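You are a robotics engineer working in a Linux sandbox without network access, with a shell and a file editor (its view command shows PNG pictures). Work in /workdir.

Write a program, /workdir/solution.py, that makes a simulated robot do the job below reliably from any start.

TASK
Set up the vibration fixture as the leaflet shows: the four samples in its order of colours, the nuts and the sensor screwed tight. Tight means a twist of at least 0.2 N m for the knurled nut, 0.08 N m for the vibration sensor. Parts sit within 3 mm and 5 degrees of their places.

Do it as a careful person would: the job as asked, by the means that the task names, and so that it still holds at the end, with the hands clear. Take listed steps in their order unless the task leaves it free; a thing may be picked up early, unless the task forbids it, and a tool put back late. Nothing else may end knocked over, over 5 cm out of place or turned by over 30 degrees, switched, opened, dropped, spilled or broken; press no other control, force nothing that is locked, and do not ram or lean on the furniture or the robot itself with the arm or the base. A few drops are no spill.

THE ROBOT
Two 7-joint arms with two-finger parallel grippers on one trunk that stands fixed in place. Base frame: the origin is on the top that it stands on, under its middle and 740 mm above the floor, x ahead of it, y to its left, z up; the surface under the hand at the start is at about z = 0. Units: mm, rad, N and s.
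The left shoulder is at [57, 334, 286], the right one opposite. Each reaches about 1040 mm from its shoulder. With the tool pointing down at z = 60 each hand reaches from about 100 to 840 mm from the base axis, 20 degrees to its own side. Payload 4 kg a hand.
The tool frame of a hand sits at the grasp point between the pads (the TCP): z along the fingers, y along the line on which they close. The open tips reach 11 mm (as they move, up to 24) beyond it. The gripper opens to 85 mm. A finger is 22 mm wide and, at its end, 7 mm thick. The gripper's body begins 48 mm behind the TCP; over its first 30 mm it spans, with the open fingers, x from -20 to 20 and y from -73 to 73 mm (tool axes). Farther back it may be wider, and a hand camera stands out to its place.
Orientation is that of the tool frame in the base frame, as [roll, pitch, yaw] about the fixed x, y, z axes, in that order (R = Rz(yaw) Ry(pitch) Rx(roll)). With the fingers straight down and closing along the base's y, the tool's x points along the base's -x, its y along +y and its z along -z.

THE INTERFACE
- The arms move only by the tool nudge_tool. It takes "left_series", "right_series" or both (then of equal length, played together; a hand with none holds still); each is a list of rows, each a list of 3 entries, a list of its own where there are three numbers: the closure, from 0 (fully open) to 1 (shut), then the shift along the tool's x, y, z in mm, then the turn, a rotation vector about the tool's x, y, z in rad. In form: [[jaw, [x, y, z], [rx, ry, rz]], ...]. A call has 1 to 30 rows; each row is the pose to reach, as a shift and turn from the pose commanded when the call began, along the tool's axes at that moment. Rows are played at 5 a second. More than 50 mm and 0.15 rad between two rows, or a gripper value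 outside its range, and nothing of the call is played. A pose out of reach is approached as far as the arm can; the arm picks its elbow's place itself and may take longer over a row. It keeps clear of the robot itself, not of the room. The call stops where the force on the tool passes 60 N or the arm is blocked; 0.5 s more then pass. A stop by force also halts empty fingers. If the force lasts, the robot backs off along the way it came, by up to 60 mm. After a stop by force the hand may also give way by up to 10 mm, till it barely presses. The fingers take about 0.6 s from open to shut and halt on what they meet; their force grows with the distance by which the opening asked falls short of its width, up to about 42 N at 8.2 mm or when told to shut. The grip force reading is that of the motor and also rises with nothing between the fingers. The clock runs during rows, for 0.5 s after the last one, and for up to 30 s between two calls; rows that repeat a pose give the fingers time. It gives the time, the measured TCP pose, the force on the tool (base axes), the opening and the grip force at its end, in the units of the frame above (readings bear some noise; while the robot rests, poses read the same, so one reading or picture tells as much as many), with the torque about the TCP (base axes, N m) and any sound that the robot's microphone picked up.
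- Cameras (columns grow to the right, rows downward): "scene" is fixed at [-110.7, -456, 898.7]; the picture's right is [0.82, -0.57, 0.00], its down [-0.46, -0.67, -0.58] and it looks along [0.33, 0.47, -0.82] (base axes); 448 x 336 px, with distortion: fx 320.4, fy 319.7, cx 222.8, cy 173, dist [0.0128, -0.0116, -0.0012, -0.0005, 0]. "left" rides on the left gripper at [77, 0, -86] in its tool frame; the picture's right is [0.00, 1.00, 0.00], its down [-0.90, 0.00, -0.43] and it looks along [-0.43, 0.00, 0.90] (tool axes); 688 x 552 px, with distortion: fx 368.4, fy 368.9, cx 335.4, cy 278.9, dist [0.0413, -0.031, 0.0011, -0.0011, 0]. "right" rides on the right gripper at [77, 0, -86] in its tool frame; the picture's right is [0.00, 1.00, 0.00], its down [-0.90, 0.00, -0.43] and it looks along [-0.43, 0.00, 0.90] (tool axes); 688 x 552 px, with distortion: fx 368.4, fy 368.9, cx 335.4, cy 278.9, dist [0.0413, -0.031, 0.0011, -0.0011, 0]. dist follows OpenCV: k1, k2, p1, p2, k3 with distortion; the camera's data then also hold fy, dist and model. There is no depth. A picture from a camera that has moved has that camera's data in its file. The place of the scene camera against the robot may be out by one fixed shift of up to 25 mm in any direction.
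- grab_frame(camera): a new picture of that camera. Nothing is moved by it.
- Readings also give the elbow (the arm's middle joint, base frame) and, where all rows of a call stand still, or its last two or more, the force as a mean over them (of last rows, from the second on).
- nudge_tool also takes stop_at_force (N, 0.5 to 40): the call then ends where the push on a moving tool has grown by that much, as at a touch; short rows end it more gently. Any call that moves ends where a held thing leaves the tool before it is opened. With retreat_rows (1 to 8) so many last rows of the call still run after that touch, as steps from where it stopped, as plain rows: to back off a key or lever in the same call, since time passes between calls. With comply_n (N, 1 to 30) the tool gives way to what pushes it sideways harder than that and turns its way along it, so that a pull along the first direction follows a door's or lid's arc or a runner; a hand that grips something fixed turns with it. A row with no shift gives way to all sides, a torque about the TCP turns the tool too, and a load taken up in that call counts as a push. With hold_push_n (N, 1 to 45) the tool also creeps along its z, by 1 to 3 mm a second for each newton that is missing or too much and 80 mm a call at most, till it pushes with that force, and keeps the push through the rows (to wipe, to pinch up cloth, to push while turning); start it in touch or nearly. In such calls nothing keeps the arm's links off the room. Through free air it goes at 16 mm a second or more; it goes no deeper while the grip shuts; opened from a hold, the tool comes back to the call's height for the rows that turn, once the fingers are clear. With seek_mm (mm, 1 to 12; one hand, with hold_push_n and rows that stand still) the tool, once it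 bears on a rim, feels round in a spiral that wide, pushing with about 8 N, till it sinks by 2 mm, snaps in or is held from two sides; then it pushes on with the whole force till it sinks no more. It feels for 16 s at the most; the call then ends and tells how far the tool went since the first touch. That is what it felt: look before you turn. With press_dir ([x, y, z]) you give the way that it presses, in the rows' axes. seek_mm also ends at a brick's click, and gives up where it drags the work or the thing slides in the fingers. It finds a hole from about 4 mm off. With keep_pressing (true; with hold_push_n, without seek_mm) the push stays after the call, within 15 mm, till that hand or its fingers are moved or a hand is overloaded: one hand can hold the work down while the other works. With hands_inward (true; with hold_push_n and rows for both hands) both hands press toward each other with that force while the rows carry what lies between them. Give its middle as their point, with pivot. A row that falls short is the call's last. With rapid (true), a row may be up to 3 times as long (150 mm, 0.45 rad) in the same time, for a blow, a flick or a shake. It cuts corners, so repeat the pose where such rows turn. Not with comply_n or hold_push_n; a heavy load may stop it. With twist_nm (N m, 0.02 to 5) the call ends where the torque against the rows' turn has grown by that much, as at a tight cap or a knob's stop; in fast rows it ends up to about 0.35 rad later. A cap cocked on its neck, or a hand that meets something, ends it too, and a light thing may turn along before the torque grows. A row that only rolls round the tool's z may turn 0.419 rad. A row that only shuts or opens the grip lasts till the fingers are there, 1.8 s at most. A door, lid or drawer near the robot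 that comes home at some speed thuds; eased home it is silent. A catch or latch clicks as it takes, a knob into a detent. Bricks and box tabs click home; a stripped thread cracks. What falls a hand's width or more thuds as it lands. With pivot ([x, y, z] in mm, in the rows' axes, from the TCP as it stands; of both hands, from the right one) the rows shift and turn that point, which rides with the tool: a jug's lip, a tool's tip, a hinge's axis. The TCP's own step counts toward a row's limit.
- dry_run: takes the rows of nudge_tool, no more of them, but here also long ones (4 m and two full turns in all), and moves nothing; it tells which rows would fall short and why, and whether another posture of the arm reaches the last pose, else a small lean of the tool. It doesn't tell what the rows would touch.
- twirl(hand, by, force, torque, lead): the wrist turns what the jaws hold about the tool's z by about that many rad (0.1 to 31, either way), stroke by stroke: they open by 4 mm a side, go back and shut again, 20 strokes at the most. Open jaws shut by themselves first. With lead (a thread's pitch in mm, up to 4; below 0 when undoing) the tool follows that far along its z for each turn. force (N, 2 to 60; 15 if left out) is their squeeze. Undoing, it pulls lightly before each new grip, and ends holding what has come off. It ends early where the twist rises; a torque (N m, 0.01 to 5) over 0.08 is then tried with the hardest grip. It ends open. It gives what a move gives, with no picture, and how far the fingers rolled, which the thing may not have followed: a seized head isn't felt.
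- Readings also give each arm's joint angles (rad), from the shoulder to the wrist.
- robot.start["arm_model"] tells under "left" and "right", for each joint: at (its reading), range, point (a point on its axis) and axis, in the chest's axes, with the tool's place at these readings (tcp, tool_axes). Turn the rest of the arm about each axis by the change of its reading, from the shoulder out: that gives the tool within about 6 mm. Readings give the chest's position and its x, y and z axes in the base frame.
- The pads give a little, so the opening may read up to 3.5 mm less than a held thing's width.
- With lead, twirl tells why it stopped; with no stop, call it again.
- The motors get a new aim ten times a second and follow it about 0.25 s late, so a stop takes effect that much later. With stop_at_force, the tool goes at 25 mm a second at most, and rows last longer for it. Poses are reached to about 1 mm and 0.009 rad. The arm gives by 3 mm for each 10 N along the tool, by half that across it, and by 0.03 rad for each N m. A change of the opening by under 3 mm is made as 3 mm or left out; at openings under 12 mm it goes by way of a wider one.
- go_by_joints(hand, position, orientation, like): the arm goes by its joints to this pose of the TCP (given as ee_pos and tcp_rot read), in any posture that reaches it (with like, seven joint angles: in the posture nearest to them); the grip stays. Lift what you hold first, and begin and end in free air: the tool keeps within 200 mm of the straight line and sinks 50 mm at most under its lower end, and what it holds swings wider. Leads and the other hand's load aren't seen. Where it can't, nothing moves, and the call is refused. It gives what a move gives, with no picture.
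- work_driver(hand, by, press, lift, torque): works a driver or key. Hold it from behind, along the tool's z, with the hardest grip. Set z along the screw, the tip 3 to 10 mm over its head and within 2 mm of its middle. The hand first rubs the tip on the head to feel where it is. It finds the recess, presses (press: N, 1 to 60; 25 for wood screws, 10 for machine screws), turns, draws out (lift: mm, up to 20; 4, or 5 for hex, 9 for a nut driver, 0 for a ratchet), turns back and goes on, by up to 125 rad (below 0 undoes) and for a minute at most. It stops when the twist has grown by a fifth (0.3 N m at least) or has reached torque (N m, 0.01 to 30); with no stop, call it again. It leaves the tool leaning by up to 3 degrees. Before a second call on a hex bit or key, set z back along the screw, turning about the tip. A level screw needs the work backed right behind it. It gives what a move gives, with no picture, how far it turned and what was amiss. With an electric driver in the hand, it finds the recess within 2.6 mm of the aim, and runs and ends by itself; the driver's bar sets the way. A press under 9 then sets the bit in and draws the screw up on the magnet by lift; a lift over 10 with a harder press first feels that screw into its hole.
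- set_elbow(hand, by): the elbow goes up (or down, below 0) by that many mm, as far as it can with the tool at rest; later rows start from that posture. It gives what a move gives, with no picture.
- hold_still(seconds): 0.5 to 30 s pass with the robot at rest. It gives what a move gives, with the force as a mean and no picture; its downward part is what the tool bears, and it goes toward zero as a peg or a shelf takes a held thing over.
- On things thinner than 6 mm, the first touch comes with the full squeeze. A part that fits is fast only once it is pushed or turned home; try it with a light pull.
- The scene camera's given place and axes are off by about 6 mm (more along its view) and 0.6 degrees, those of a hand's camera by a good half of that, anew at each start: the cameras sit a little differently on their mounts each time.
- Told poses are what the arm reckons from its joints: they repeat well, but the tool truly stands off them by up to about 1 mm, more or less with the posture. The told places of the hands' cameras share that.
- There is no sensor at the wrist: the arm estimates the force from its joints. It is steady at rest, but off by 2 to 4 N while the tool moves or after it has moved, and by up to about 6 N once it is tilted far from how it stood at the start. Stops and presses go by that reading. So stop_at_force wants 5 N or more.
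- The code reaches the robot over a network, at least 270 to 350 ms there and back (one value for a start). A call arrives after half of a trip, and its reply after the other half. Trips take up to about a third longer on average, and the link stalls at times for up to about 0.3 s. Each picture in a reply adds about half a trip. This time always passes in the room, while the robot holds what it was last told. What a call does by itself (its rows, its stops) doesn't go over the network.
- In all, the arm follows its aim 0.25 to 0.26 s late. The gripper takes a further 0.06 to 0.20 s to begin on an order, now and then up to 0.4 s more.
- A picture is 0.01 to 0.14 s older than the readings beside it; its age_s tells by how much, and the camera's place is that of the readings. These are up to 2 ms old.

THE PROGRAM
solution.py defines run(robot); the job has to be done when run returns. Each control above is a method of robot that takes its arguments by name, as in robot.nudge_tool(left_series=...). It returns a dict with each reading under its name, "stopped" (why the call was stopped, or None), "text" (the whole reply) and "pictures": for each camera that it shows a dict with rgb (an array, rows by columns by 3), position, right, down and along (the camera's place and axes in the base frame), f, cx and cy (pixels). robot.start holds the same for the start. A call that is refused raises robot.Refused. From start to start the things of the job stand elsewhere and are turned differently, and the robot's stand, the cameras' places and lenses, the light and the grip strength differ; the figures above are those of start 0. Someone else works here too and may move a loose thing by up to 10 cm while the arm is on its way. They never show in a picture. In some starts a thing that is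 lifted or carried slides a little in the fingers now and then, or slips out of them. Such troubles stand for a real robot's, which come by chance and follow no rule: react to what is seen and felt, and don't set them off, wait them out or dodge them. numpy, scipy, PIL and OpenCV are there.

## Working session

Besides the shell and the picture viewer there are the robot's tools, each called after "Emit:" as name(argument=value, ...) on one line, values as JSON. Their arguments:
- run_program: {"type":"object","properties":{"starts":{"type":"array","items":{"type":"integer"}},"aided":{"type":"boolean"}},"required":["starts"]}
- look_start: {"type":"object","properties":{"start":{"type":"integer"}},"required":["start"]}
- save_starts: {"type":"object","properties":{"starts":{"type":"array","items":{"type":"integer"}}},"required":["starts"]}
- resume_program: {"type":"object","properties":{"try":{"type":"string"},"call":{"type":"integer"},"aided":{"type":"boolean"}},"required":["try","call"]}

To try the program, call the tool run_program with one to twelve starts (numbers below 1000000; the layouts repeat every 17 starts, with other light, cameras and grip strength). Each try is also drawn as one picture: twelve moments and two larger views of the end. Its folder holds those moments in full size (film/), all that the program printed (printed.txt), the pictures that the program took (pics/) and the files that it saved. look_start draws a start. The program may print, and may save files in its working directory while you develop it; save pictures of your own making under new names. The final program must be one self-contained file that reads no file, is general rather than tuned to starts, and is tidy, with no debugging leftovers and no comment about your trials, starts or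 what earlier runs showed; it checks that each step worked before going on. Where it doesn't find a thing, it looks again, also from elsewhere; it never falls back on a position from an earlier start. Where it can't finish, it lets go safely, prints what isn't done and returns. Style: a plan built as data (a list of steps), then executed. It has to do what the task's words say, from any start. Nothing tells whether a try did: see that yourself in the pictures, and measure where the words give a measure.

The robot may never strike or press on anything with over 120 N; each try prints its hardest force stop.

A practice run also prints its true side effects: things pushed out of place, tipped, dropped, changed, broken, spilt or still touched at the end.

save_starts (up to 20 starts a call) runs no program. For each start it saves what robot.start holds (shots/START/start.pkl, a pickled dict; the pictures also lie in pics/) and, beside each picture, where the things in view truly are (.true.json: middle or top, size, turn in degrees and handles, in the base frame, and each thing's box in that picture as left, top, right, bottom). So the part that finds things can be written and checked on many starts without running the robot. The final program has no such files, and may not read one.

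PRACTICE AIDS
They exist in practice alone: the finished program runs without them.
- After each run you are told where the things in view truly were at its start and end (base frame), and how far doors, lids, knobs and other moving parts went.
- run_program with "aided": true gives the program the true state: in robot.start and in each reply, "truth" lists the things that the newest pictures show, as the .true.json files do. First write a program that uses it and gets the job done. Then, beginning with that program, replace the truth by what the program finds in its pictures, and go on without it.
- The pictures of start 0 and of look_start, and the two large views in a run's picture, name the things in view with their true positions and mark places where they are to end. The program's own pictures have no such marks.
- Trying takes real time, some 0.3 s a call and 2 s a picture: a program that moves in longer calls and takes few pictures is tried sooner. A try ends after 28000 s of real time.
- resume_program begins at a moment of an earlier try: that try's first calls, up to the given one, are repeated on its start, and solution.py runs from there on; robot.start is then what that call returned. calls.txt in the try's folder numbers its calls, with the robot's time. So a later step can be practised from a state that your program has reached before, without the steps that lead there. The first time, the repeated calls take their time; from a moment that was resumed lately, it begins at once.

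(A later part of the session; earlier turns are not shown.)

```bash
cd /workdir; cat dev/src/d_vision.py dev/src/f_parts.py
```

```text
# ---------------------------------------------------------------------------------------------
# Pictures
# ---------------------------------------------------------------------------------------------

# Ranges of lightness, warmth and greenness, each as the logarithm of a ratio to the table's.
MATERIALS = {
    "table": ((-0.5, -0.07, -0.04), (0.5, 0.07, 0.04)),
    "grey": ((-0.9, -0.5, -0.15), (3, -0.1, 0.06)),
    "steel": ((-1.0, -0.5, -0.15), (3, -0.08, 0.06)),
    "white": ((-0.15, -0.4, -0.15), (3, -0.08, 0.06)),
    "black": ((-5, -0.6, -0.2), (-0.6, -0.04, 0.1)),
    "red": ((-5, 0.4, -2), (3, 3, -0.25)),
    "blue": ((-1.6, -3, -0.4), (3, -0.55, 0.2)),
    "green": ((-5, -3, 0.25), (3, -0.2, 2)),
    "gold": ((-5, 0.25, 0.06), (3, 3, 0.36)),
    "yellow": ((-5, 0.3, 0.2), (3, 3, 2)),
}


class View:
    """A picture from a hand camera, with the place of the camera and of what blocks its sight."""

    def __init__(self, picture, arm, tool, opening, screens):
        self.rgb, self.arm, self.tool = picture["rgb"], arm, tool
        self.told = np.eye(4)
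        self.told[:3] = np.c_[picture["right"], picture["down"], picture["along"], picture["position"]]
        self.focal = np.array((picture["f"], picture.get("fy", picture["f"])))
        self.centre = np.array((picture["cx"], picture["cy"]))
        self.distortion = np.array(picture.get("dist", np.zeros(5)), float)
        self.screens = placed(tool, finger_boxes(opening)) + screens
        self.tones = cv2.GaussianBlur(np.log(self.rgb.astype(np.float32) + 25), (0, 0), 0.7)

    @property
    def camera(self):
        return self.told @ self.arm.mount

    @property
    def eye(self):
        return origin(self.camera)

    def project(self, points, camera=None):
        camera = self.camera if camera is None else camera
        local = (points - origin(camera)) @ camera[:3, :3]
        depth = np.maximum(local[..., 2], 1e-3)
        x, y = np.clip(local[..., 0] / depth, -1.3, 1.3), np.clip(local[..., 1] / depth, -1.3, 1.3)
        k1, k2, p1, p2, k3 = self.distortion
        r2 = x * x + y * y
        scale = 1 + r2 * (k1 + r2 * (k2 + r2 * k3))
        bent = (x * scale + 2 * p1 * x * y + p2 * (r2 + 2 * x * x), y * scale + p1 * (r2 + 2 * y * y) + 2 * p2 * x * y)
        return np.stack(bent, -1) * self.focal + self.centre

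    def on_level(self, pixels, height):
        """Where the rays through these pixels meet a level plane."""
        matrix = np.r_[np.c_[np.diag(self.focal), self.centre], [(0, 0, 1)]]
        flat = cv2.undistortPoints(np.asarray(pixels, np.float32).reshape(-1, 1, 2), matrix, self.distortion)[:, 0]
        rays = np.c_[flat, np.ones(len(flat))] @ self.camera[:3, :3].T
        return self.eye + rays * ((height - self.eye[2]) / np.minimum(rays[:, 2:], -0.02))

    def shows(self, points, screens=(), border=3):
        pixels = self.project(points)
        inside = (pixels > border).all(1) & (pixels < np.array(self.rgb.shape[1::-1]) - 1 - border).all(1)
        inside[inside] = ~hidden(self.eye, points[inside], self.screens + list(screens), 0.3)
        return inside

    def sight(self, height, screens=()):
        """A mask of the pixels in which the level at this height is not blocked."""
        rows, columns = self.rgb.shape[:2]
        grid = np.mgrid[1.5:columns:4, 1.5:rows:4].T
        points = self.on_level(grid.reshape(-1, 2), height)
        free = ~hidden(self.eye, points, self.screens + list(screens), 1.0)
        return cv2.resize(free.reshape(grid.shape[:2]).astype(np.float32), (columns, rows))

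    @cached_property
    def colours(self):
        """Lightness, warmth and greenness of each pixel, against those of the table near it."""
        tones = cv2.GaussianBlur(np.log(self.rgb.astype(np.float32) + 12), (0, 0), 1.0)
        colours = tones @ np.array(((1 / 3, 1, -0.5), (1 / 3, 0, 1), (1 / 3, -1, -0.5)), np.float32)
        if self.arm.table_colour is None:
            samples = colours[self.sight(0) > 0.9][::7]
            typical = samples[np.argsort(samples[:, 1])[int(0.75 * len(samples))]]
            for _ in range(4):
                typical = np.median(samples[(np.abs(samples - typical) < (0.5, 0.07, 0.04)).all(1)], axis=0)
            self.arm.table_colour = typical
        colours -= self.arm.table_colour
        table = cv2.inRange(colours, *MATERIALS["table"]) / np.float32(255)
        overall = (table * colours[..., 0]).sum() / (table.sum() + 100)
        nearby = [cv2.blur(image, (61, 61)) for image in (table * colours[..., 0], table)]
        colours[..., 0] -= (nearby[0] + 0.05 * overall) / (nearby[1] + 0.05)
        return colours

    @cached_property
    def materials(self):
        return {name: cv2.inRange(self.colours, *span) / np.float32(255) for name, span in MATERIALS.items()}


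def read_at(image, pixels):
    """The image's values at an array (rows, columns, 2) of pixel positions."""
    return cv2.remap(image, pixels.astype(np.float32), None, cv2.INTER_LINEAR, borderMode=cv2.BORDER_REPLICATE)


def edge_profiles(view, shape, pose, axes, reach, screens):
    """For each edge point in view: the contrast along its normal, in half pixels, and the
    pixels by which a shift or turn of the thing about the axes moves it along that normal."""
    points, directions = shape.outline(apply(inv(pose), [view.eye])[0])
    points, directions = apply(pose, points), directions @ pose[:3, :3].T
    shown = view.shows(points, screens)
    points, directions = points[shown], directions[shown]
    if not len(points):
        return np.zeros((0, 4 * reach + 1)), np.zeros((0, 6))
    pixels = view.project(points)
    tangent = view.project(points + 0.1 * directions) - pixels
    tangent /= norm(tangent, axis=1, keepdims=True) + 1e-9
    normal = tangent[:, ::-1] * (1, -1)
    steps = np.arange(-2 * reach - 1, 2 * reach + 2)[:, None] / 2
    line = pixels[:, None] + steps * normal[:, None]
    tones = sum(read_at(view.tones, line + side * tangent[:, None]) for side in (-1.2, 0, 1.2)) / 3
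    change = tones[:, 2:] - tones[:, :-2]
    contrast = np.sqrt(change.mean(-1) ** 2 + 4 * change.var(-1))
    motions = [np.broadcast_to(axis, points.shape) for axis in axes.T]
    motions += [np.cross(axis, points - origin(pose)) for axis in axes.T]
    rates = [((view.project(points + 0.002 * motion) - pixels) * normal).sum(1) / 0.002 for motion in motions]
    return contrast, np.array(rates).T


def fit_edges(views, shape, pose, spread, axes=np.eye(3), screens=()):
    """Lays the shape's edges onto those in the pictures. The spread says how far the pose may be
    off, along and about the axes. Gives the pose and the share of edge points that found an edge,
    with those counted apart that fix the pose along the first axis and along the second."""
    spread, total, support = np.array(spread, float), np.zeros(6), 0.0
    for reach in (14, 4, 3):
        found = [edge_profiles(view, shape, pose, axes, reach, screens) for view in views]
        contrast, rates = (np.vstack(part) for part in zip(*found))
        if len(rates) < 15:
            return pose, 0.0
        rates, strength = rates * spread, contrast / (contrast + 0.06)
        offsets = np.arange(-2 * reach, 2 * reach + 1) / 2
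        step = best_guess(strength, rates, reach) if reach > 5 else np.zeros(6)
        left, middle, right = contrast[:, :-2], contrast[:, 1:-1], contrast[:, 2:]
        peaks = np.where((middle >= left) & (middle > right), strength[:, 1:-1], 0)
        places = offsets[1:-1] + 0.25 * (left - right) / np.minimum(left - 2 * middle + right, -1e-9)
        rows = np.arange(len(rates))
        for width in (1.5, 1.0, 0.7, 0.7):
            liking = peaks ** 2 * np.exp(-0.5 * ((places - (rates @ step)[:, None]) / width) ** 2)
            best = liking.argmax(1)
            weighted = rates.T * liking[rows, best]
            step = np.linalg.solve(weighted @ rates + np.eye(6), weighted @ places[rows, best].clip(-reach, reach) - total)
        bearing = np.c_[np.ones(len(rates)), rates[:, :2] ** 2 + 1e-9]
        shares = (liking[rows, best] > 0.07) @ bearing / bearing.sum(0)
        support = (shares[0] + shares.min()) / 2
        total += step
        move = step * spread
        pose = moved_to(frame(turn=axes @ move[3:]) @ pose, origin(pose) + axes @ move[:3])
    return pose, support


def best_guess(strength, rates, reach):
    """The step, in units of the spread, that puts the most contrast under the edge points."""
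    smooth = cv2.GaussianBlur(strength.astype(np.float32), (7, 1), 1.5) ** 2
    smooth = np.pad(smooth, ((0, 0), (1, 1)), constant_values=np.median(smooth))
    picked = RANDOM.permutation(len(rates))[:250]
    guesses = RANDOM.normal(0, 1, (2500, 6)) * RANDOM.choice((0.3, 1), (2500, 1))
    for scatter in (0.3, 0.15, 0.07, 0):
        columns = np.clip(np.rint(2 * (guesses @ rates[picked].T + reach)).astype(int) + 1, 0, smooth.shape[1] - 1)
        score = smooth[picked, columns].mean(1) * (1 - 0.004 * (guesses ** 2).sum(1))
        leaders = guesses[np.argsort(-score)[:30]]
        guesses = np.vstack((leaders, np.repeat(leaders, 30, 0) + RANDOM.normal(0, scatter, (900, 6))))
    return leaders[0]


def silhouettes(view, shape, pose):
    """The material and the outline in the picture of each piece of the shape, the lowest first,
    and the outlines of the holes that show."""
    def drawn(points):
        return cv2.convexHull(view.project(points).astype(np.float32))[:, 0]

    solids = sorted(shape.solids, key=lambda solid: apply(pose, solid.points)[:, 2].max())
    pieces = [(solid.look, solid.coloured(pose, view.eye)) for solid in solids]
    eye = apply(inv(pose), [view.eye])[0]
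    return ([(look, drawn(points)) for look, points in pieces if look and len(points)],
            [drawn(apply(pose, rim)) for rim, facing in shape.rims if (eye - rim[0]) @ facing > 0])


def cut_out(image, corner, scale, size):
    matrix = scale * np.c_[np.eye(2), -corner]
    return cv2.warpAffine(image, matrix, tuple(int(length) for length in size), flags=cv2.INTER_LINEAR)


def match(view, sight, shape, pose, slack, least_shown=0.75):
    """Slides the shape's silhouette over the picture by up to `slack` mm. Gives how well its
    materials fill it and end at its rim (1 at best), and the pose where they do so best."""
    pieces, holes = silhouettes(view, shape, pose)
    if not pieces:
        return 0.0, pose
    corners = np.vstack([outline for _, outline in pieces])
    scale = min(1.0, 80 / np.ptp(corners, axis=0).max())
    hull = cv2.convexHull(corners)
    rim = max(2, round(scale * cv2.contourArea(hull) / (cv2.arcLength(hull, True) + 1)))
    corner = corners.min(0) - (rim + 2) / scale
    size = np.ceil(scale * np.ptp(corners, axis=0)).astype(int) + 2 * rim + 5
    looks = list({look for look, _ in pieces})
    labels = np.zeros(size[::-1], np.uint8)
    for label, outline in [(looks.index(look) + 1, outline) for look, outline in pieces] + [(0, one) for one in holes]:
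        cv2.fillConvexPoly(labels, np.rint(16 * scale * (outline - corner)).astype(np.int32), label, shift=4)
    body = (labels > 0).astype(np.uint8)
    outside = 1 - cv2.dilate(body, np.ones((3, 3)))
    slide = int(scale * slack * view.focal[0] / norm(view.eye - origin(pose)))
    window = partial(cut_out, corner=corner - slide / scale, scale=scale, size=size + 2 * slide)
    free, gain, weights = window(sight), 0.0, np.zeros(labels.shape, np.float32)
    for index, look in enumerate(looks, 1):
        inside = (labels == index).astype(np.uint8)
        around = cv2.dilate(inside, cv2.getStructuringElement(cv2.MORPH_ELLIPSE, (2 * rim + 3,) * 2)) * outside
        weight = 1 / np.sqrt(inside.sum() + 10)
        weights += weight * inside
        gain += weight * cv2.matchTemplate(window(view.materials[look]) * free, np.float32(inside - 0.6 * around),
                                           cv2.TM_CCORR)
    score = gain / np.maximum(cv2.matchTemplate(free, weights, cv2.TM_CCORR), least_shown * weights.sum() + 1e-6)
    _, best, _, place = cv2.minMaxLoc(score)
    pixel = view.project(origin(pose))
    start, end = view.on_level([pixel, pixel + (np.array(place) - slide) / scale], origin(pose)[2])
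    return best, shift(*(end - start)) @ pose


def patches(view, sight, look, height, size):
    """Points at this height where the picture shows the material over about this size."""
    pixels = size * view.focal[0] / (view.eye[2] - height)
    density = cv2.GaussianBlur(view.materials[look] * sight, (0, 0), np.clip(pixels / 4, 1.5, 20))
    density += 1e-4 * RANDOM.random(density.shape, np.float32)
    peaks = (density > 0.4) & (density == cv2.dilate(density, np.ones((int(1.5 * pixels) | 1,) * 2)))
    return view.on_level(np.argwhere(peaks)[:, ::-1], height) if peaks.any() else np.zeros((0, 3))


def best_match(view, sight, shape, rest, point, turns, slack):
    """The best match of a shape that lies in the pose `rest`, turned, near this point."""
    def tried(centre, yaws, slack):
        poses = [shift(*centre[:2]) @ about(z=yaw) @ rest for yaw in yaws]
        found = [(*match(view, sight, shape, pose, slack), yaw) for pose, yaw in zip(poses, yaws)]
        return max(found, key=lambda one: one[0])

    score, pose, yaw = tried(point, turns, slack)
    if score > 0.2:
        step = turns[1] - turns[0] if len(turns) > 1 else 0.0
        score, pose, yaw = tried(origin(pose), np.unique(yaw + step * np.arange(-3, 4) / 4), 0.3 * slack)
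    return score, pose


def dark_dots(view):
    """The middles of the small dark spots in the picture."""
    grey = cv2.cvtColor(view.rgb, cv2.COLOR_RGB2GRAY).astype(np.float32)
    ground = cv2.morphologyEx(cv2.GaussianBlur(grey, (0, 0), 0.8), cv2.MORPH_CLOSE,
                              cv2.getStructuringElement(cv2.MORPH_ELLIPSE, (17, 17)))
    darkness = 1 - grey / (ground + 1)
    stats = cv2.connectedComponentsWithStats(((darkness > 0.22) & (ground > 60)).astype(np.uint8))[2]
    middles = [(-99, -99)]
    for x, y, width, height, area in stats[1:]:
        if area > max(4, 0.5 * width * height) and max(width, height) < 16 and min(x, y) > 2:
            moments = cv2.moments(np.clip(darkness[y - 2:y + height + 2, x - 2:x + width + 2] - 0.1, 0, 1))
            middles.append((x - 2 + moments["m10"] / moments["m00"], y - 2 + moments["m01"] / moments["m00"]))
    return np.array(middles)


def plate_dots(view, plate, screens=()):
    """The plate's holes that the picture shows, in the plate's frame, and their pixels."""
    dots, points = dark_dots(view), apply(plate, PLATE_DOTS)
    offsets = dots - view.project(points)[:, None]
    shown = view.shows(points, screens, border=10)
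    near = offsets[shown][norm(offsets[shown], axis=2) < 8 * view.focal[0] / norm(view.eye - origin(plate))]
    misses = [norm(offsets - common, axis=2) for common in near] or [norm(offsets, axis=2)]
    miss = min(misses, key=lambda one: one.min(1).clip(0, 3).sum())
    paired = shown & (miss.min(1) < 3)
    return PLATE_DOTS[paired], dots[miss.argmin(1)[paired]]


def calibrate(sightings, plate):
    """From views of the plate's holes: how the camera sits on its mount, and the plate's pose."""
    spread = np.array((4, 4, 7, 0.01, 0.01, 0.01, 20, 20, 0.1, 0.002, 0.002, 0.1))

    def poses(values):
        values = values * spread
        return frame(values[:3], values[3:6]), plate @ frame(values[6:9], values[9:])

    def errors(values):
        mount, pose = poses(values)
        return np.concatenate([(view.project(apply(pose, points), view.told @ mount) - pixels).ravel() / 0.5
                               for view, points, pixels in sightings] + [values])

    solution = least_squares(errors, np.zeros(12), loss="soft_l1")
    return *poses(solution.x), 0.5 * np.median(np.abs(solution.fun[:-12]))


def leaflet_behind(view, plate):
    """The pose that best puts the leaflet's lower edge between paper and table, and how well it does."""
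    along = np.linspace(-204, 204, 24)
    probes = [(3, y, 5) for y in along] + [(-9, y, 0) for y in along] + [(0, y, 0) for y in (-222, 222)]
    grid = np.mgrid[110:280:4, -100:260:7, -0.24:0.25:0.02].reshape(3, -1).T
    poses = plate @ frame(np.c_[grid[:, :2], np.full(len(grid), -PLATE_TOP)], grid[:, 2:] * (0, 0, 1))
    columns, rows = np.rint(view.project(apply(poses, probes))).astype(int).T
    paper, table = (cv2.blur(view.materials[look], (3, 3))[rows.clip(0, view.rgb.shape[0] - 1),
                                                           columns.clip(0, view.rgb.shape[1] - 1)].T
                    for look in ("white", "table"))
    score = 0.85 * (paper[:, :24] * table[:, 24:48]).mean(1) + 0.15 * table[:, 48:].mean(1)
    return poses[score.argmax()], score.max()


def colour_order(view, leaflet):
    """The samples' colours from left to right in the leaflet's view from above, or None if unclear."""
    up, left = np.mgrid[-25:25:0.5, -60:60:0.5]
    points = apply(leaflet @ LEANING, np.stack((0 * up, left + PANEL_AT[0], up + PANEL_AT[1]), -1).reshape(-1, 3))
    pixels = view.project(points).reshape(*up.shape, 2)
    shares = {look: read_at(view.materials[look], pixels) for look in ("gold", "red", "blue", "green")}
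    bars = shares.pop("gold")
    if bars.mean() < 0.06 or not view.shows(points[::20]).all():
        return None
    shares["white"] = 1 - sum(shares.values())
    up, left = up - np.average(up, weights=bars), left - np.average(left, weights=bars)
    collars = [(np.abs(up) < 3.5) & (np.abs(left - PANEL_SCALE * vee) < 3) for vee in VEES]
    order = [max(shares, key=lambda look: shares[look][collar].mean()) for collar in collars]
    clear = all(shares[look][collar].mean() > 0.6 for look, collar in zip(order, collars))
    return order if clear and len(set(order)) == len(VEES) else None


# ---------------------------------------------------------------------------------------------
# The parts
# ---------------------------------------------------------------------------------------------

@dataclass(eq=False)
class Grip:
    hold: np.ndarray            # the part's pose in the tool frame
    width: float
    cost: float
    fits: bool                  # the other grips serve only to turn the part or bring it to a better place


@dataclass(eq=False)
class Part:
    name: str
    shape: Shape
    look: str                   # the material that gives it away
    rests: list                 # the ways in which it can lie on the table, the usual one first
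    likes: np.ndarray           # the turns that leave it the same
    grips: list
    seen_as: Shape = None       # its shape together with what it stands in
    pose: np.ndarray = None     # None while it is lost or in a hand
    last_seen: np.ndarray = None
    doubtful: bool = False
    handled: bool = False       # if so, it may have come to lie in any way
    fitted: bool = False
    failed: list = field(default_factory=list)      # the tool poses in which it could not be taken

    def __post_init__(self):
        self.seen_as = self.seen_as or self.shape

    def boxes(self):
        return placed(self.pose, self.seen_as.boxes)

    def lose(self):
        self.pose, self.last_seen, self.fitted = None, origin(self.pose), False

    def turns(self, rest):
        """Turns about the vertical, close enough to find the part, till it looks the same again."""
        upright = sum((rest @ like @ inv(rest))[2, 2] > 0.99 for like in self.likes)
        radius = norm(apply(rest, self.shape.corners)[:, :2], axis=1).max()
        return np.arange(0, 2 * PI / upright, min(10 / radius, 0.5))


def lying(shape, *turns):
    return [shift(z=-apply(turn, shape.corners)[:, 2].min()) @ turn for turn in turns]


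def round_about(count, axis=(0, 0, 1)):
    return frame(turn=np.arange(count)[:, None] * 2 * PI / count * np.array(axis))


def both(first, second):
    return (first[:, None] @ second).reshape(-1, 4, 4)


def from_above(width, floor, pitches, at=0.0, turn=np.eye(4), cost=0.0, fits=False, roll=0.0):
    """Grips across y on the part, turned so, with the finger tips at x = `at` and down to z = `floor`."""
    tips = [about(x=roll) @ shift(at + 5 * np.sin(pitch), 0, floor + 11 * abs(np.sin(pitch))) @ pointing_down(0, pitch)
            for pitch in pitches]
    return [Grip(shift(z=tip_reach(width)) @ inv(tip) @ turn, width, cost + pitch ** 2 + 3 * abs(roll), fits)
            for tip, pitch in zip(tips, pitches)]


ASIDE = about(z=PI / 2)
SLANTS = (-0.8, -0.55, -0.3, 0.3, 0.55, 0.8)


def beam_grips(floor):
    """With the hand leaning a little, its camera sees the hole at the near end."""
    return (from_above(22, floor, [-0.25], fits=True) + from_above(22, floor, [-0.45], cost=1, fits=True)
            + from_above(22, floor, (-0.7, 0, 0.3, 0.6))
            + [grip for at in (-42, 42) for grip in from_above(22, floor, (-0.4, 0, 0.4), at, cost=2)])


def saddle():
    rests = lying(SADDLE, about(), about(x=PI / 2), about(x=PI))
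    return Part("saddle", SADDLE, "black", rests, round_about(2), beam_grips(-7))


def bar():
    rests = lying(BAR, about(), about(x=PI / 2))
    return Part("bar", BAR, "gold", rests, both(round_about(2), round_about(2, (1, 0, 0))), beam_grips(-4))


def sample(colour):
    shape = sample_shape(colour)
    grips = from_above(27, -6.5, (-0.25, 0, 0.25), fits=True) + from_above(27, -10, (-0.8, -0.5, 0.5, 0.8))
    for end, roll in itertools.product((1, -1), (0, -0.4, 0.4)):
        grips += from_above(18, -6, (-0.3 * end, 0, 0.4 * end), 32 * end, cost=2, roll=roll)
        grips += from_above(18, -8, (-0.6 * end, -0.9 * end), 42 * end, cost=2, roll=roll)
    return Part(f"{colour} sample", shape, colour, lying(shape, about()),
                both(round_about(2), round_about(8, (1, 0, 0))), grips)


def nut():
    grips = from_above(25.8, -4, [0], fits=True) + from_above(25.8, -5.5, SLANTS)
    grips += from_above(25.8, -5, (-0.8, 0, 0.8), turn=about(x=PI), cost=1)
    return Part("nut", NUT, "steel", lying(NUT, about(), about(x=PI), LENGTHWISE), round_about(24), grips)


def block():
    steep = (*SLANTS, -1.0, -1.15)
    grips = (from_above(24, -4, (-0.25, 0), fits=True) + from_above(46, -5, (-0.25, 0), turn=ASIDE, cost=1, fits=True)
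             + from_above(24, -7.5, steep) + from_above(46, -7.5, steep, turn=ASIDE))
    return Part("block", BLOCK, "blue", lying(BLOCK, about(), about(x=PI / 2), LENGTHWISE), round_about(2), grips)


def sensor():
    """It is stood up in a slanted grip from the connector's end, and screwed on in a grip along its axis."""
    grips = from_above(18, -3, [0], fits=True)
    for camera_side in round_about(2):
        for lean in (0.6, PI / 4, PI / 2 - 0.6):
            height = 11 * np.sin(lean) - 7.7
            tips = shift(-height / np.tan(lean), 0, height) @ pointing_down(0, -lean) @ camera_side
            grips.append(Grip(shift(z=tip_reach(18)) @ inv(tips) @ LENGTHWISE, 18, 0.0, False))
        turn = camera_side @ shift(-8.5) @ LENGTHWISE
        grips += from_above(18, -6, (-0.3, 0, 0.3), turn=turn)
        grips += from_above(32.5, -7, (0, *SLANTS), turn=camera_side @ ASIDE @ shift(-3.25) @ LENGTHWISE, cost=2)
        grips += from_above(22, -7, SLANTS, turn=camera_side @ shift(3) @ LENGTHWISE, cost=3)
    return Part("sensor", SENSOR, "steel", lying(SENSOR, LENGTHWISE, about()), round_about(6), grips)


def tag():
    grips = from_above(3, 2, (-0.25, 0), fits=True) + from_above(3, -2, (-0.8, -0.5, 0.3, 0.6), cost=1, fits=True)
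    return Part("tag", TAG, "yellow", [shift(z=30.5), *lying(TAG, about(x=PI / 2))], round_about(2), grips, TAG_IN_HOLDER)


def all_parts():
    """In the order in which they are told apart: the plainest to see first."""
    return [*map(sample, ("red", "green", "blue")), bar(), bar(), saddle(), saddle(), sample("white"), block(), tag(),
            nut(), nut(), nut(), nut(), sensor()]
```

```bash
cd /workdir; cat dev/src/g_cell.py
```

```text
# ---------------------------------------------------------------------------------------------
# The workplace, as far as it is known
# ---------------------------------------------------------------------------------------------

# In the plate's frame: the table's free top and the partitions round it.
TABLE_AREA = np.array(((-400, -600), (400, 600)))
PARTITIONS = [box((398, -620, -20), (460, 620, 330)), box((135, -900, -20), (185, -598, 330)),
              box((-600, -1500, -20), (460, -650, 300))]
UNSEEN = box((-400, -900, 0), (1200, 900, 345))


class Cell:
    """The robot with what it has seen of the plate, the leaflet and the parts."""

    def __init__(self, robot):
        self.robot, self.reading = robot, robot.start
        self.arms = {side: Arm(self, side) for side in SIDE}
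        self.plate = self.leaflet = self.holder = None
        self.parts = all_parts()
        self.working = None

    def call(self, control, **arguments):
        try:
            reply = getattr(self.robot, control)(**arguments)
        except self.robot.Refused as refusal:
            raise Trouble(f"{control} was refused: {refusal}") from refusal
        if "left_ee_pos" in reply:
            self.reading = reply
        return reply

    def walls(self):
        boxes = [] if self.plate is None else placed(self.plate, PARTITIONS)
        return boxes + ([] if self.leaflet is None else placed(self.leaflet, LEAFLET_STAND))

    def screens(self):
        """The fixed things that may hide a part from the camera."""
        return self.walls() + ([] if self.plate is None else placed(self.plate, PLATE.boxes))

    def part_boxes(self, but=()):
        boxes = [one for part in self.parts if part not in but and part.pose is not None for one in part.boxes()]
        return boxes + ([] if self.holder is None else placed(self.holder, HOLDER.boxes))

    def obstacles(self, but=()):
        return self.screens() + self.part_boxes(but) + [UNSEEN] * (self.leaflet is None)

    def on_table(self, points, margin=0.0):
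        local = apply(inv(self.plate), points)[..., :2]
        return ((local > TABLE_AREA[0] + margin) & (local < TABLE_AREA[1] - margin)).all(-1)

    def table_points(self):
        (front, right), (back, left) = TABLE_AREA
        points = apply(self.plate, np.mgrid[front + 30:back:40, right + 30:left:40, -8:-7].reshape(3, -1).T)
        solid = self.screens() + MAST[:1] + column("left") + column("right")
        return points[clearance(points[:, None], 10.0, solid) > 0]

    def view_of(self, point, distance, arms=None, unlike=(), along=(0, 0, -1)):
        """A picture of the point, by the hand that gets it most easily, from a side not used in `unlike`."""
        choices = []
        for arm in arms or self.arms.values():
            tools, cost = arm.view_choices(point, distance, along)
            for view in unlike:
                if view.arm is arm and norm(view.eye - point) < 2 * distance:
                    cost += 3 * np.exp(-norm(turn_of(inv(view.tool) @ tools), axis=1) ** 2)
            cost += 1.0 * (arm is not self.working)
            choices += [(cost[index], arm, tools[index]) for index in np.argsort(cost)[:3] if np.isfinite(cost[index])]
        for _, arm, tool in sorted(choices, key=lambda choice: choice[0]):
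            with suppress(NoWay):
                arm.travel(tool)
                return arm.look()
        raise NoWay(f"no hand gets a view of {np.round(point)}")

    # Finding the bearings

    def find_plate(self):
        views = []
        for x, y in ((280, 0), (260, -130), (280, 130), (380, 0), (200, 0), (280, 0)):
            view = self.view_of(np.array((x, y, 0.0)), 520, unlike=views)
            views.append(view)
            sight = view.sight(PLATE_TOP)
            for point in patches(view, sight, "grey", PLATE_TOP, 110):
                if 100 < point[0] < 520 and abs(point[1]) < 350:
                    score, pose = best_match(view, sight, PLATE, shift(z=PLATE_TOP), point, np.arange(-6, 7) / 5, 90)
                    pose, support = fit_edges([view], PLATE, pose, (5, 5, 0, 0, 0, 0.04))
                    if score > 0.7 and support > 0.5:
                        self.plate = pose
                        return views
        raise Trouble("the plate is nowhere to be seen")

    def find_leaflet(self, views):
        for _ in range(5):
            pose, score = leaflet_behind(views[-1], self.plate)
            if score > 0.7:
                self.leaflet = fit_edges(views[-1:], LEAFLET, pose, (4, 6, 0, 0, 0, 0.02))[0]
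                return
            views.append(self.view_of(apply(self.plate, [(180, 80, 0)])[0], 520, unlike=views))
        raise Trouble("the leaflet is nowhere to be seen")

    def calibrate_camera(self, arm):
        views, sightings = [], []
        for distance, aside in ((300, 60), (300, -60), (220, 0), (220, 30), (280, -30), (240, 0), (300, 0), (220, 0)):
            view = self.view_of(apply(self.plate, [(-25, aside, 0)])[0], distance, [arm], views)
            views.append(view)
            points, pixels = plate_dots(view, fit_edges([view], PLATE, self.plate, (3, 3, 2, 0, 0, 0.015))[0])
            if len(points) >= 10:
                sightings.append((view, points, pixels))
            if len(sightings) >= 5:
                arm.mount, self.plate, error = calibrate(sightings, self.plate)
                if error < 0.4:
                    return views
        raise Trouble(f"the {arm.side} camera could not be calibrated")

    def read_leaflet(self, views):
        """The order of the colours, from the leaflet's view from above."""
        for _ in range(5):
            panel = apply(self.leaflet @ LEANING, [(0, PANEL_AT[0], PANEL_AT[1] - 10)])[0]
            views.append(self.view_of(panel, 270, unlike=views[-1:], along=self.leaflet[:3, :3] @ (0.7, 0, -0.7)))
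            self.leaflet = fit_edges(views, LEAFLET, self.leaflet, (3, 4, 0, 0, 0, 0.015))[0]
            order = colour_order(views[-1], self.leaflet)
            if order:
                return order
        raise Trouble("the order of the colours can't be read from the leaflet")

    # Finding the parts

    def lost(self):
        held = [arm.load for arm in self.arms.values()]
        return [part for part in self.parts if part.pose is None and part not in held]

    def scan(self, points, distance, views):
        """Adds views, each of the place where most of the points are still unseen, till all are seen."""
        weights = np.ones(len(points))
        nearness = np.exp(-norm(points[:, None] - points, axis=2) ** 2 / (0.35 * distance) ** 2)

        def tick_off(view):
            close = norm(points - view.eye, axis=1) < 1.35 * distance
            weights[close & view.shows(points, self.screens(), border=25)] *= 0.05

        for view in views:
            tick_off(view)
        while (weights > 0.3).any():
            index = np.argmax(nearness @ np.where(weights > 0.3, weights, 0) * (weights > 0.3))
            with suppress(NoWay):
                views.append(self.view_of(points[index], distance, unlike=views))
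                tick_off(views[-1])
            weights[norm(points - points[index], axis=1) < 60] *= 0.25

    def evidence(self, views, part, pose):
        """Fits the part to the nearest views that show it. Gives how sure the find is, and the pose."""
        shape, screens = part.seen_as, self.screens() + self.part_boxes(but=[part])
        skin = apply(pose, shape.skin)
        views = [view for view in views if view.shows(skin, screens).mean() > 0.5]
        views = sorted(views, key=lambda view: norm(view.eye - origin(pose)))[:3]
        if not views:
            return 0.0, pose
        distances = np.array([norm(view.eye - origin(pose)) for view in views])
        turn = 3 / shape.radius * (len(part.turns(pose)) > 1)
        pose, support = fit_edges(views, shape, pose, (3, 3, 0, 0, 0, turn), about(z=heading(pose))[:3, :3], screens)
        scores = [match(view, view.sight(origin(pose)[2], screens), shape, pose, 2, 0.5)[0] for view in views]
        return (np.average(scores, weights=distances ** -4) + support) / 2 * (support > 0.35), pose

    def finds(self, views, sights, part):
        """The places where the views seem to show such a part, with how sure each is."""
        shape, found = part.seen_as, []
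        for rest in part.rests[:None if part.handled else 1]:
            taken = []
            for view, sight in zip(views, sights):
                for point in patches(view, sight, part.look, origin(rest)[2], 22):
                    if self.on_table(point[None], 5)[0] and clearance(point[None], 0.0, taken) > 4:
                        score, pose = best_match(view, sight, shape, rest, point, part.turns(rest), 0.9 * shape.radius)
                        sure, pose = self.evidence(views, part, pose) if score > 0.45 else (0.0, pose)
                        if sure > 0.55:
                            found.append((sure, part.name, pose))
                        if sure > 0.75:
                            taken += placed(pose, shape.boxes)
        return found

    def spot(self, views):
        """Looks for the lost parts in these views. The steel ones look alike, so they vie for the places."""
        for _, group in itertools.groupby(self.lost(), key=lambda part: part.look == "steel" or part.name):
            group = list(group)
            sights = [view.sight(10, self.screens() + self.part_boxes()) for view in views]
            kinds = {part.name: part for part in sorted(group, key=lambda part: part.handled)}
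            finds = [find for part in kinds.values() for find in self.finds(views, sights, part)]
            for sure, name, pose in sorted(finds, key=lambda find: -find[0]):
                part = next((part for part in group if part.name == name and part.pose is None), None)
                if part and clearance(apply(pose, part.shape.skin), 0.0, self.part_boxes()) > -3:
                    part.pose, part.doubtful = pose, sure < 0.72

    def search(self, points, distance, views):
        """Looks over these points for the lost parts, and from close by at what it is in doubt about."""
        self.scan(points, distance, views)
        self.spot(views)
        visited = []
        for _ in range(4):
            doubted = [part for part in self.parts if part.pose is not None and part.doubtful
                       and all(norm(origin(part.pose) - point) > 20 for point in visited)]
            for part in doubted:
                visited.append(origin(part.pose))
                with suppress(NoWay):
                    views.append(self.view_of(origin(part.pose), 130 + 1.4 * max(part.shape.radius, 50)))
            if not doubted:
                break
            for part in doubted:
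                part.pose = None
            self.spot(views)
        for part in self.parts:
            part.doubtful = False

    def search_nearby(self, views=()):
        """Looks for the parts that have gone from their places, round where they were."""
        places = [part.last_seen for part in self.lost() if part.last_seen is not None]
        if places:
            points = self.table_points()
            self.search(points[norm(points[:, None] - places, axis=2).min(1) < 135], 330, list(views))
        for part in self.parts:
            part.last_seen = None

    def at_hand(self, name):
        """The loose parts of this kind. If none is known, the table is searched for them."""
        for distance in (440, 320, None):
            parts = [part for part in self.parts if part.name == name and not part.fitted and part.pose is not None]
            if parts:
                return parts
            if distance:
                self.search(self.table_points(), distance, [])
        raise Trouble(f"no {name} is to be found")

    def review(self, view, target):
        """Takes the target's pose afresh from a close view, and looks whether its neighbours are still there."""
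        for part in self.parts:
            if part is target or part.pose is None or part.fitted or gap(part.pose, target.pose)[0] > 220:
                continue
            screens = self.screens() + self.part_boxes(but=[part])
            if view.shows(apply(part.pose, part.seen_as.skin), screens).mean() > 0.8:
                if match(view, view.sight(origin(part.pose)[2], screens), part.seen_as, part.pose, 10)[0] < 0.2:
                    part.lose()
        sight = view.sight(origin(target.pose)[2], self.screens() + self.part_boxes(but=[target]))
        rest = moved_to(target.pose, origin(target.pose) * (0, 0, 1))
        slid = best_match(view, sight, target.seen_as, rest, origin(target.pose), target.turns(rest), 12)[1]
        sure, pose = max((self.evidence([view], target, pose) for pose in (target.pose, slid)), key=lambda one: one[0])
        if sure > 0.55:
            target.pose = pose
        else:
            target.lose()
```

```bash
cd /workdir; cat dev/src/h_handling.py
```

```text
# ---------------------------------------------------------------------------------------------
# Choosing grips
# ---------------------------------------------------------------------------------------------

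Reach = namedtuple("Reach", "cost like opening")
Reach.__doc__ = "How an arm gets at a part in some grip: the turn of the part that it counts on, and how wide it opens."
Move = namedtuple("Move", "cost arm grip stop", defaults=(np.inf, None, None, None))
Move.__doc__ = "A way to take a part, with the pose to put it down in if it can't go to its seat at once."
REGRIP_COST = 6.0


def way_out(tool):
    """From a part on the table: straight up, then back along the fingers."""
    return [tool, shift(z=20) @ tool, shift(z=20) @ tool @ shift(z=-45)]


def reaches(arm, part, pose, grips, way, things, margins):
    """The best Reach for each of the grips in which the arm can follow its way from the part at this pose."""
    things, found = things + arm.robot_around(), {}
    open_centres, open_radii = hand_balls(FULL_OPENING)
    for grip in grips:
        tools = pose @ part.likes @ inv(grip.hold)
        hands = [hand_balls(grip.width + margin) for margin in margins]
        usable = (tools[:, 2, 2] < -0.38) & ((apply(tools, hands[-1][0])[..., 2] - hands[-1][1]).min(1) > 1)
        if not usable.any():
            continue
        likes, tools = part.likes[usable], tools[usable]
        ways = np.stack(way(tools), 1)
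        cost = grip.cost + 0.15 * arm.roll_to(tools) + arm.strain(ways.reshape(-1, 4, 4)).reshape(len(tools), -1).max(1)
        for tool in part.failed:
            near = inv(tool) @ tools
            cost += 4 * ((norm(origin(near), axis=1) < 20) & (norm(turn_of(near), axis=1) < 0.3))
        dense = np.concatenate((ways, (ways[:, 1:] + ways[:, :-1]) / 2), 1)
        when_open = clearance(apply(ways[:, -1], open_centres), open_radii, things, 12.0) - 3
        for extra, (margin, (centres, radii)) in enumerate(zip(margins, hands)):
            balls = apply(dense, centres)
            room = np.minimum(clearance(balls, radii, things, 9.0).min(1), when_open)
            clear = (room > 1.5) & ((balls[..., 2] - radii).min((1, 2)) > 1)
            total = np.where(clear, cost + extra + 3 * (1 - room / 9) ** 2, np.inf)
            if total.min() < (found[grip].cost if grip in found else np.inf):
                found[grip] = Reach(total.min(), likes[total.argmin()], grip.width + margin)
    return found


def on_table(arm, part, pose, grips):
    return reaches(arm, part, pose, grips, way_out, arm.cell.obstacles(but=[part]), (15, 8))


def at_seat(arm, part, seat):
    """The grips that fit a part are made to pass close by the samples, so these are left out of account."""
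    samples = [other for other in arm.cell.parts if other.fitted and "sample" in other.name]
    return reaches(arm, part, arm.cell.plate @ seat.pose, [grip for grip in part.grips if grip.fits], seat.way,
                   arm.cell.obstacles(but=[part, *samples]), (5,))


def cheapest(starts, ends):
    """The best Move between two places, from the arms' reaches at each."""
    return min((Move(starts[arm][grip].cost + ends[arm][grip].cost + 0.7 * (arm is not arm.cell.working), arm, grip)
                for arm in starts for grip in starts[arm] if grip in ends[arm]), key=lambda move: move.cost, default=Move())


def free_poses(cell, part, rests):
    """For one open place on the table after another, the ways in which the part could lie there."""
    points, things = cell.table_points(), cell.obstacles(but=[part]) + MAST + column("left") + column("right")
    room = clearance(points[:, None], 0.0, things, 200.0)
    cost = norm(points - origin(cell.plate), axis=1) - 4 * room.clip(max=110) + 2 * (190 - points[:, 0]).clip(0)
    cost[(room < 40) | ~cell.on_table(points, part.shape.radius + 60)] = np.inf
    while np.isfinite(cost.min()):
        spot = points[cost.argmin()]
        poses = [shift(*spot[:2]) @ about(z=yaw) @ rest for rest in rests
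                 for yaw in part.turns(rest)[::1 + len(part.turns(rest)) // 7]]
        yield [pose for pose in poses if clearance(apply(pose, part.shape.skin), 0.0, things) > 15]
        cost[norm(points - spot, axis=1) < 90] = np.inf


def by_stops(cell, part, starts, ends):
    """The first Move of the best way to the seat on which the part is put down and taken anew, up to three times."""
    grips = {arm: {*sorted(found, key=lambda grip: found[grip].cost)[:4], *ends[arm],
                   *(grip for grip in part.grips if grip.cost < 1 or part.handled and grip.cost < 2)}
             for arm, found in starts.items()}
    rests = [rest for rest in part.rests if origin(rest)[2] < 30]
    poses, stops, best = [], [], Move()
    for count, more in enumerate(itertools.islice(free_poses(cell, part, rests), 12), 1):
        poses += more
        stops += [{arm: on_table(arm, part, pose, grips[arm]) for arm in starts} for pose in more]
        onward = np.array([cheapest(stop, ends).cost for stop in stops])
        hops = np.array([[cheapest(stop, other).cost for other in stops] for stop in stops]) + REGRIP_COST
        for _ in range(2 * bool(stops)):
            onward = np.minimum(onward, (hops + onward).min(1))
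        for pose, stop, rest_of_way in zip(poses, stops, onward):
            move = cheapest(starts, stop)
            if move.cost + REGRIP_COST + rest_of_way < best.cost:
                best = move._replace(cost=move.cost + REGRIP_COST + rest_of_way, stop=pose)
        if count >= 2 and best.cost < 5 * count:
            break
    return best


def next_move(cell, seat):
    """The part to take for this seat, and how."""
    options = []
    for part in cell.at_hand(seat.kind):
        starts = {arm: on_table(arm, part, part.pose, part.grips) for arm in cell.arms.values()}
        ends = {arm: at_seat(arm, part, seat) for arm in starts}
        if any(starts.values()) and any(ends.values()):
            options.append((cheapest(starts, ends), part, starts, ends))
    for move, part, starts, ends in sorted(options, key=lambda option: option[0].cost):
        if move.cost > REGRIP_COST + 5:
            move = min(move, by_stops(cell, part, starts, ends), key=lambda move: move.cost)
        if move.arm:
            return part, move
    raise NoWay(f"no hand can get at the {seat.kind}")


# ---------------------------------------------------------------------------------------------
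# Taking parts and putting them down
# ---------------------------------------------------------------------------------------------

TOUCH = 7.0


def holds(arm, grip):
    return -4.5 < arm.opening - grip.width < 2.5


def look_at_load(arm):
    """Finds how the held part sits in the fingers now. Gives the view. One picture tells the distance poorly,
    so it is first asked only how far the part has slid down, and then where it is at that height."""
    if not holds(arm, arm.grip):
        raise Trouble(f"the {arm.load.name} does not sit in the fingers")
    view = arm.look()
    axes, pose = about(z=station(view.tool)[3])[:3, :3], view.tool @ arm.hold
    fitted = partial(fit_edges, [view], arm.load.shape, axes=axes)
    slid, support = fitted(pose, (0.1, 0.5, 2.5, 0.004, 0.03, 0.008))
    for drop, pitch in itertools.product((4, 9), (0, -0.1, 0.1)) if support < 0.65 else ():
        guess = moved_to(frame(turn=pitch * axes[:, 1]) @ pose, origin(pose) - (0, 0, drop))
        slid, support = max((slid, support), fitted(guess, (0.1, 0.5, 2.5, 0.004, 0.05, 0.008)), key=lambda one: one[1])
    pose, support = fitted(slid if origin(slid)[2] < origin(pose)[2] - 1.8 else pose, (1.0, 0.5, 0.1, 0.004, 0.02, 0.008))
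    if support < 0.45:
        raise Trouble(f"the {arm.load.name} can't be made out in the fingers")
    arm.hold = inv(view.tool) @ pose
    return view


def approach(arm, part, grip):
    """Brings the hand over the part and makes sure of its pose. Gives the grip's pose and the opening for it."""
    cell, seen = arm.cell, False
    for _ in range(5):
        reach = on_table(arm, part, part.pose, [grip]).get(grip)
        if reach is None:
            raise Trouble(f"the {part.name} can't be taken as planned")
        low, above, hover = way_out(part.pose @ reach.like @ inv(grip.hold))
        distance, angle = gap(arm.tool, hover)
        if seen and distance < 10 and angle < 0.3:
            return low, reach.opening
        try:
            arm.travel(hover, above, low)
        except NoWay:
            part.failed.append(low)
            raise
        view, known = arm.look(), cell.lost()
        cell.review(view, part)
        seen = cell.lost() == known
        if not seen:
            cell.search_nearby([view])
        if part.pose is None or gap(part.pose @ reach.like @ inv(grip.hold), low)[0] > 15:
            raise Trouble(f"the {part.name} is no longer where it was")
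    raise Trouble(f"the {part.name} does not stay put")


def take(arm, part, grip):
    tool, opening = approach(arm, part, grip)
    low, above, hover = way_out(tool)
    arm.set_opening(opening)
    blocked = arm.line(hover, above, low, step=5.0, stop_at_force=TOUCH + 3)
    pose, support = fit_edges([arm.look()], part.seen_as, part.pose, (1.5, 1.5, 0.2, 0, 0, 0.015))
    hold = inv(arm.tool) @ pose
    if not blocked and support > 0.45 and gap(hold, grip.hold)[0] < 5:
        arm.set_opening(0)
    if arm.closure < 1 or not holds(arm, grip):
        arm.set_opening(opening)
        part.failed.append(low)
        part.lose()
        raise Trouble(f"the {part.name} was not between the fingers as it should be")
    if part.seen_as is not part.shape:
        arm.cell.holder, part.seen_as = part.pose, part.shape
    arm.load, arm.grip, arm.hold = part, grip, shift(*(origin(hold) - origin(grip.hold)) * (1, 0, 1)) @ grip.hold
    part.pose, part.handled, part.failed = None, True, []
    arm.line(above, hover, step=12.0)
    look_at_load(arm)


def let_go(arm, opening):
    part, arm.load = arm.load, None
    part.pose = arm.tool @ arm.hold
    arm.set_opening(opening)


def back_off(arm):
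    """Takes the hand away from whatever it is at, and opens it."""
    if origin(arm.tool)[2] < 125:
        if arm.opening > FULL_OPENING * (1 - arm.closure) + 1.5:
            arm.set_opening(arm.opening + 6)
        _, above, hover = way_out(arm.aim)
        with suppress(NoWay):
            if arm.line(above, step=5.0, stop_at_force=15):
                raise Trouble(f"the {arm.side} hand is caught")
            arm.line(hover, step=12.0)
    if arm.closure:
        arm.set_opening(FULL_OPENING)


def put_down(arm, pose):
    part, grip = arm.load, arm.grip
    reach = on_table(arm, part, pose, [grip]).get(grip)
    if reach is None:
        raise NoWay(f"the {part.name} can't be put down as planned")
    arm.travel(*way_out(pose @ reach.like @ inv(arm.hold))[::-1])
    look_at_load(arm)
    low, above, hover = way_out(pose @ reach.like @ inv(arm.hold))
    arm.line(hover, above, step=15.0)
    arm.line(shift(z=-2) @ low, step=5.0, stop_at_force=TOUCH)
    let_go(arm, reach.opening)
    part.pose = pose
    back_off(arm)


def put_aside(arm):
    """Puts the held part down on the first open place where that can be done."""
    part = arm.load
    for rests in (part.rests[:1], part.rests[1:]):
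        for poses in itertools.islice(free_poses(arm.cell, part, [rest for rest in rests if origin(rest)[2] < 30]), 8):
            found = [(reach.cost, pose) for pose in poses for reach in on_table(arm, part, pose, [arm.grip]).values()]
            if found:
                with suppress(NoWay):
                    return put_down(arm, min(found, key=lambda one: one[0])[1])
    raise NoWay(f"there is no place to put the {part.name} down")


def fetch(cell, seat):
    """Gets a part for the seat into a hand, in a grip in which it can be fitted. Gives the arm."""
    for _ in range(4):
        if any(part.last_seen is not None for part in cell.lost()):
            cell.search_nearby()
        part, move = next_move(cell, seat)
        take(move.arm, part, move.grip)
        if move.stop is None:
            return move.arm
        put_down(move.arm, move.stop)
    raise Trouble(f"the {seat.kind} does not come into a good grip")


def recover(cell):
    """After a mishap: leaves the hands empty, open and clear."""
    for arm in cell.arms.values():
        if arm.load is not None:
            arm.set_opening(0)
            if arm.opening < 1.5:
                arm.load.last_seen, arm.load = origin(arm.tool @ arm.hold), None
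            else:
                arm.rise(130)
                put_aside(arm)
        if arm is cell.working:
            back_off(arm)
```

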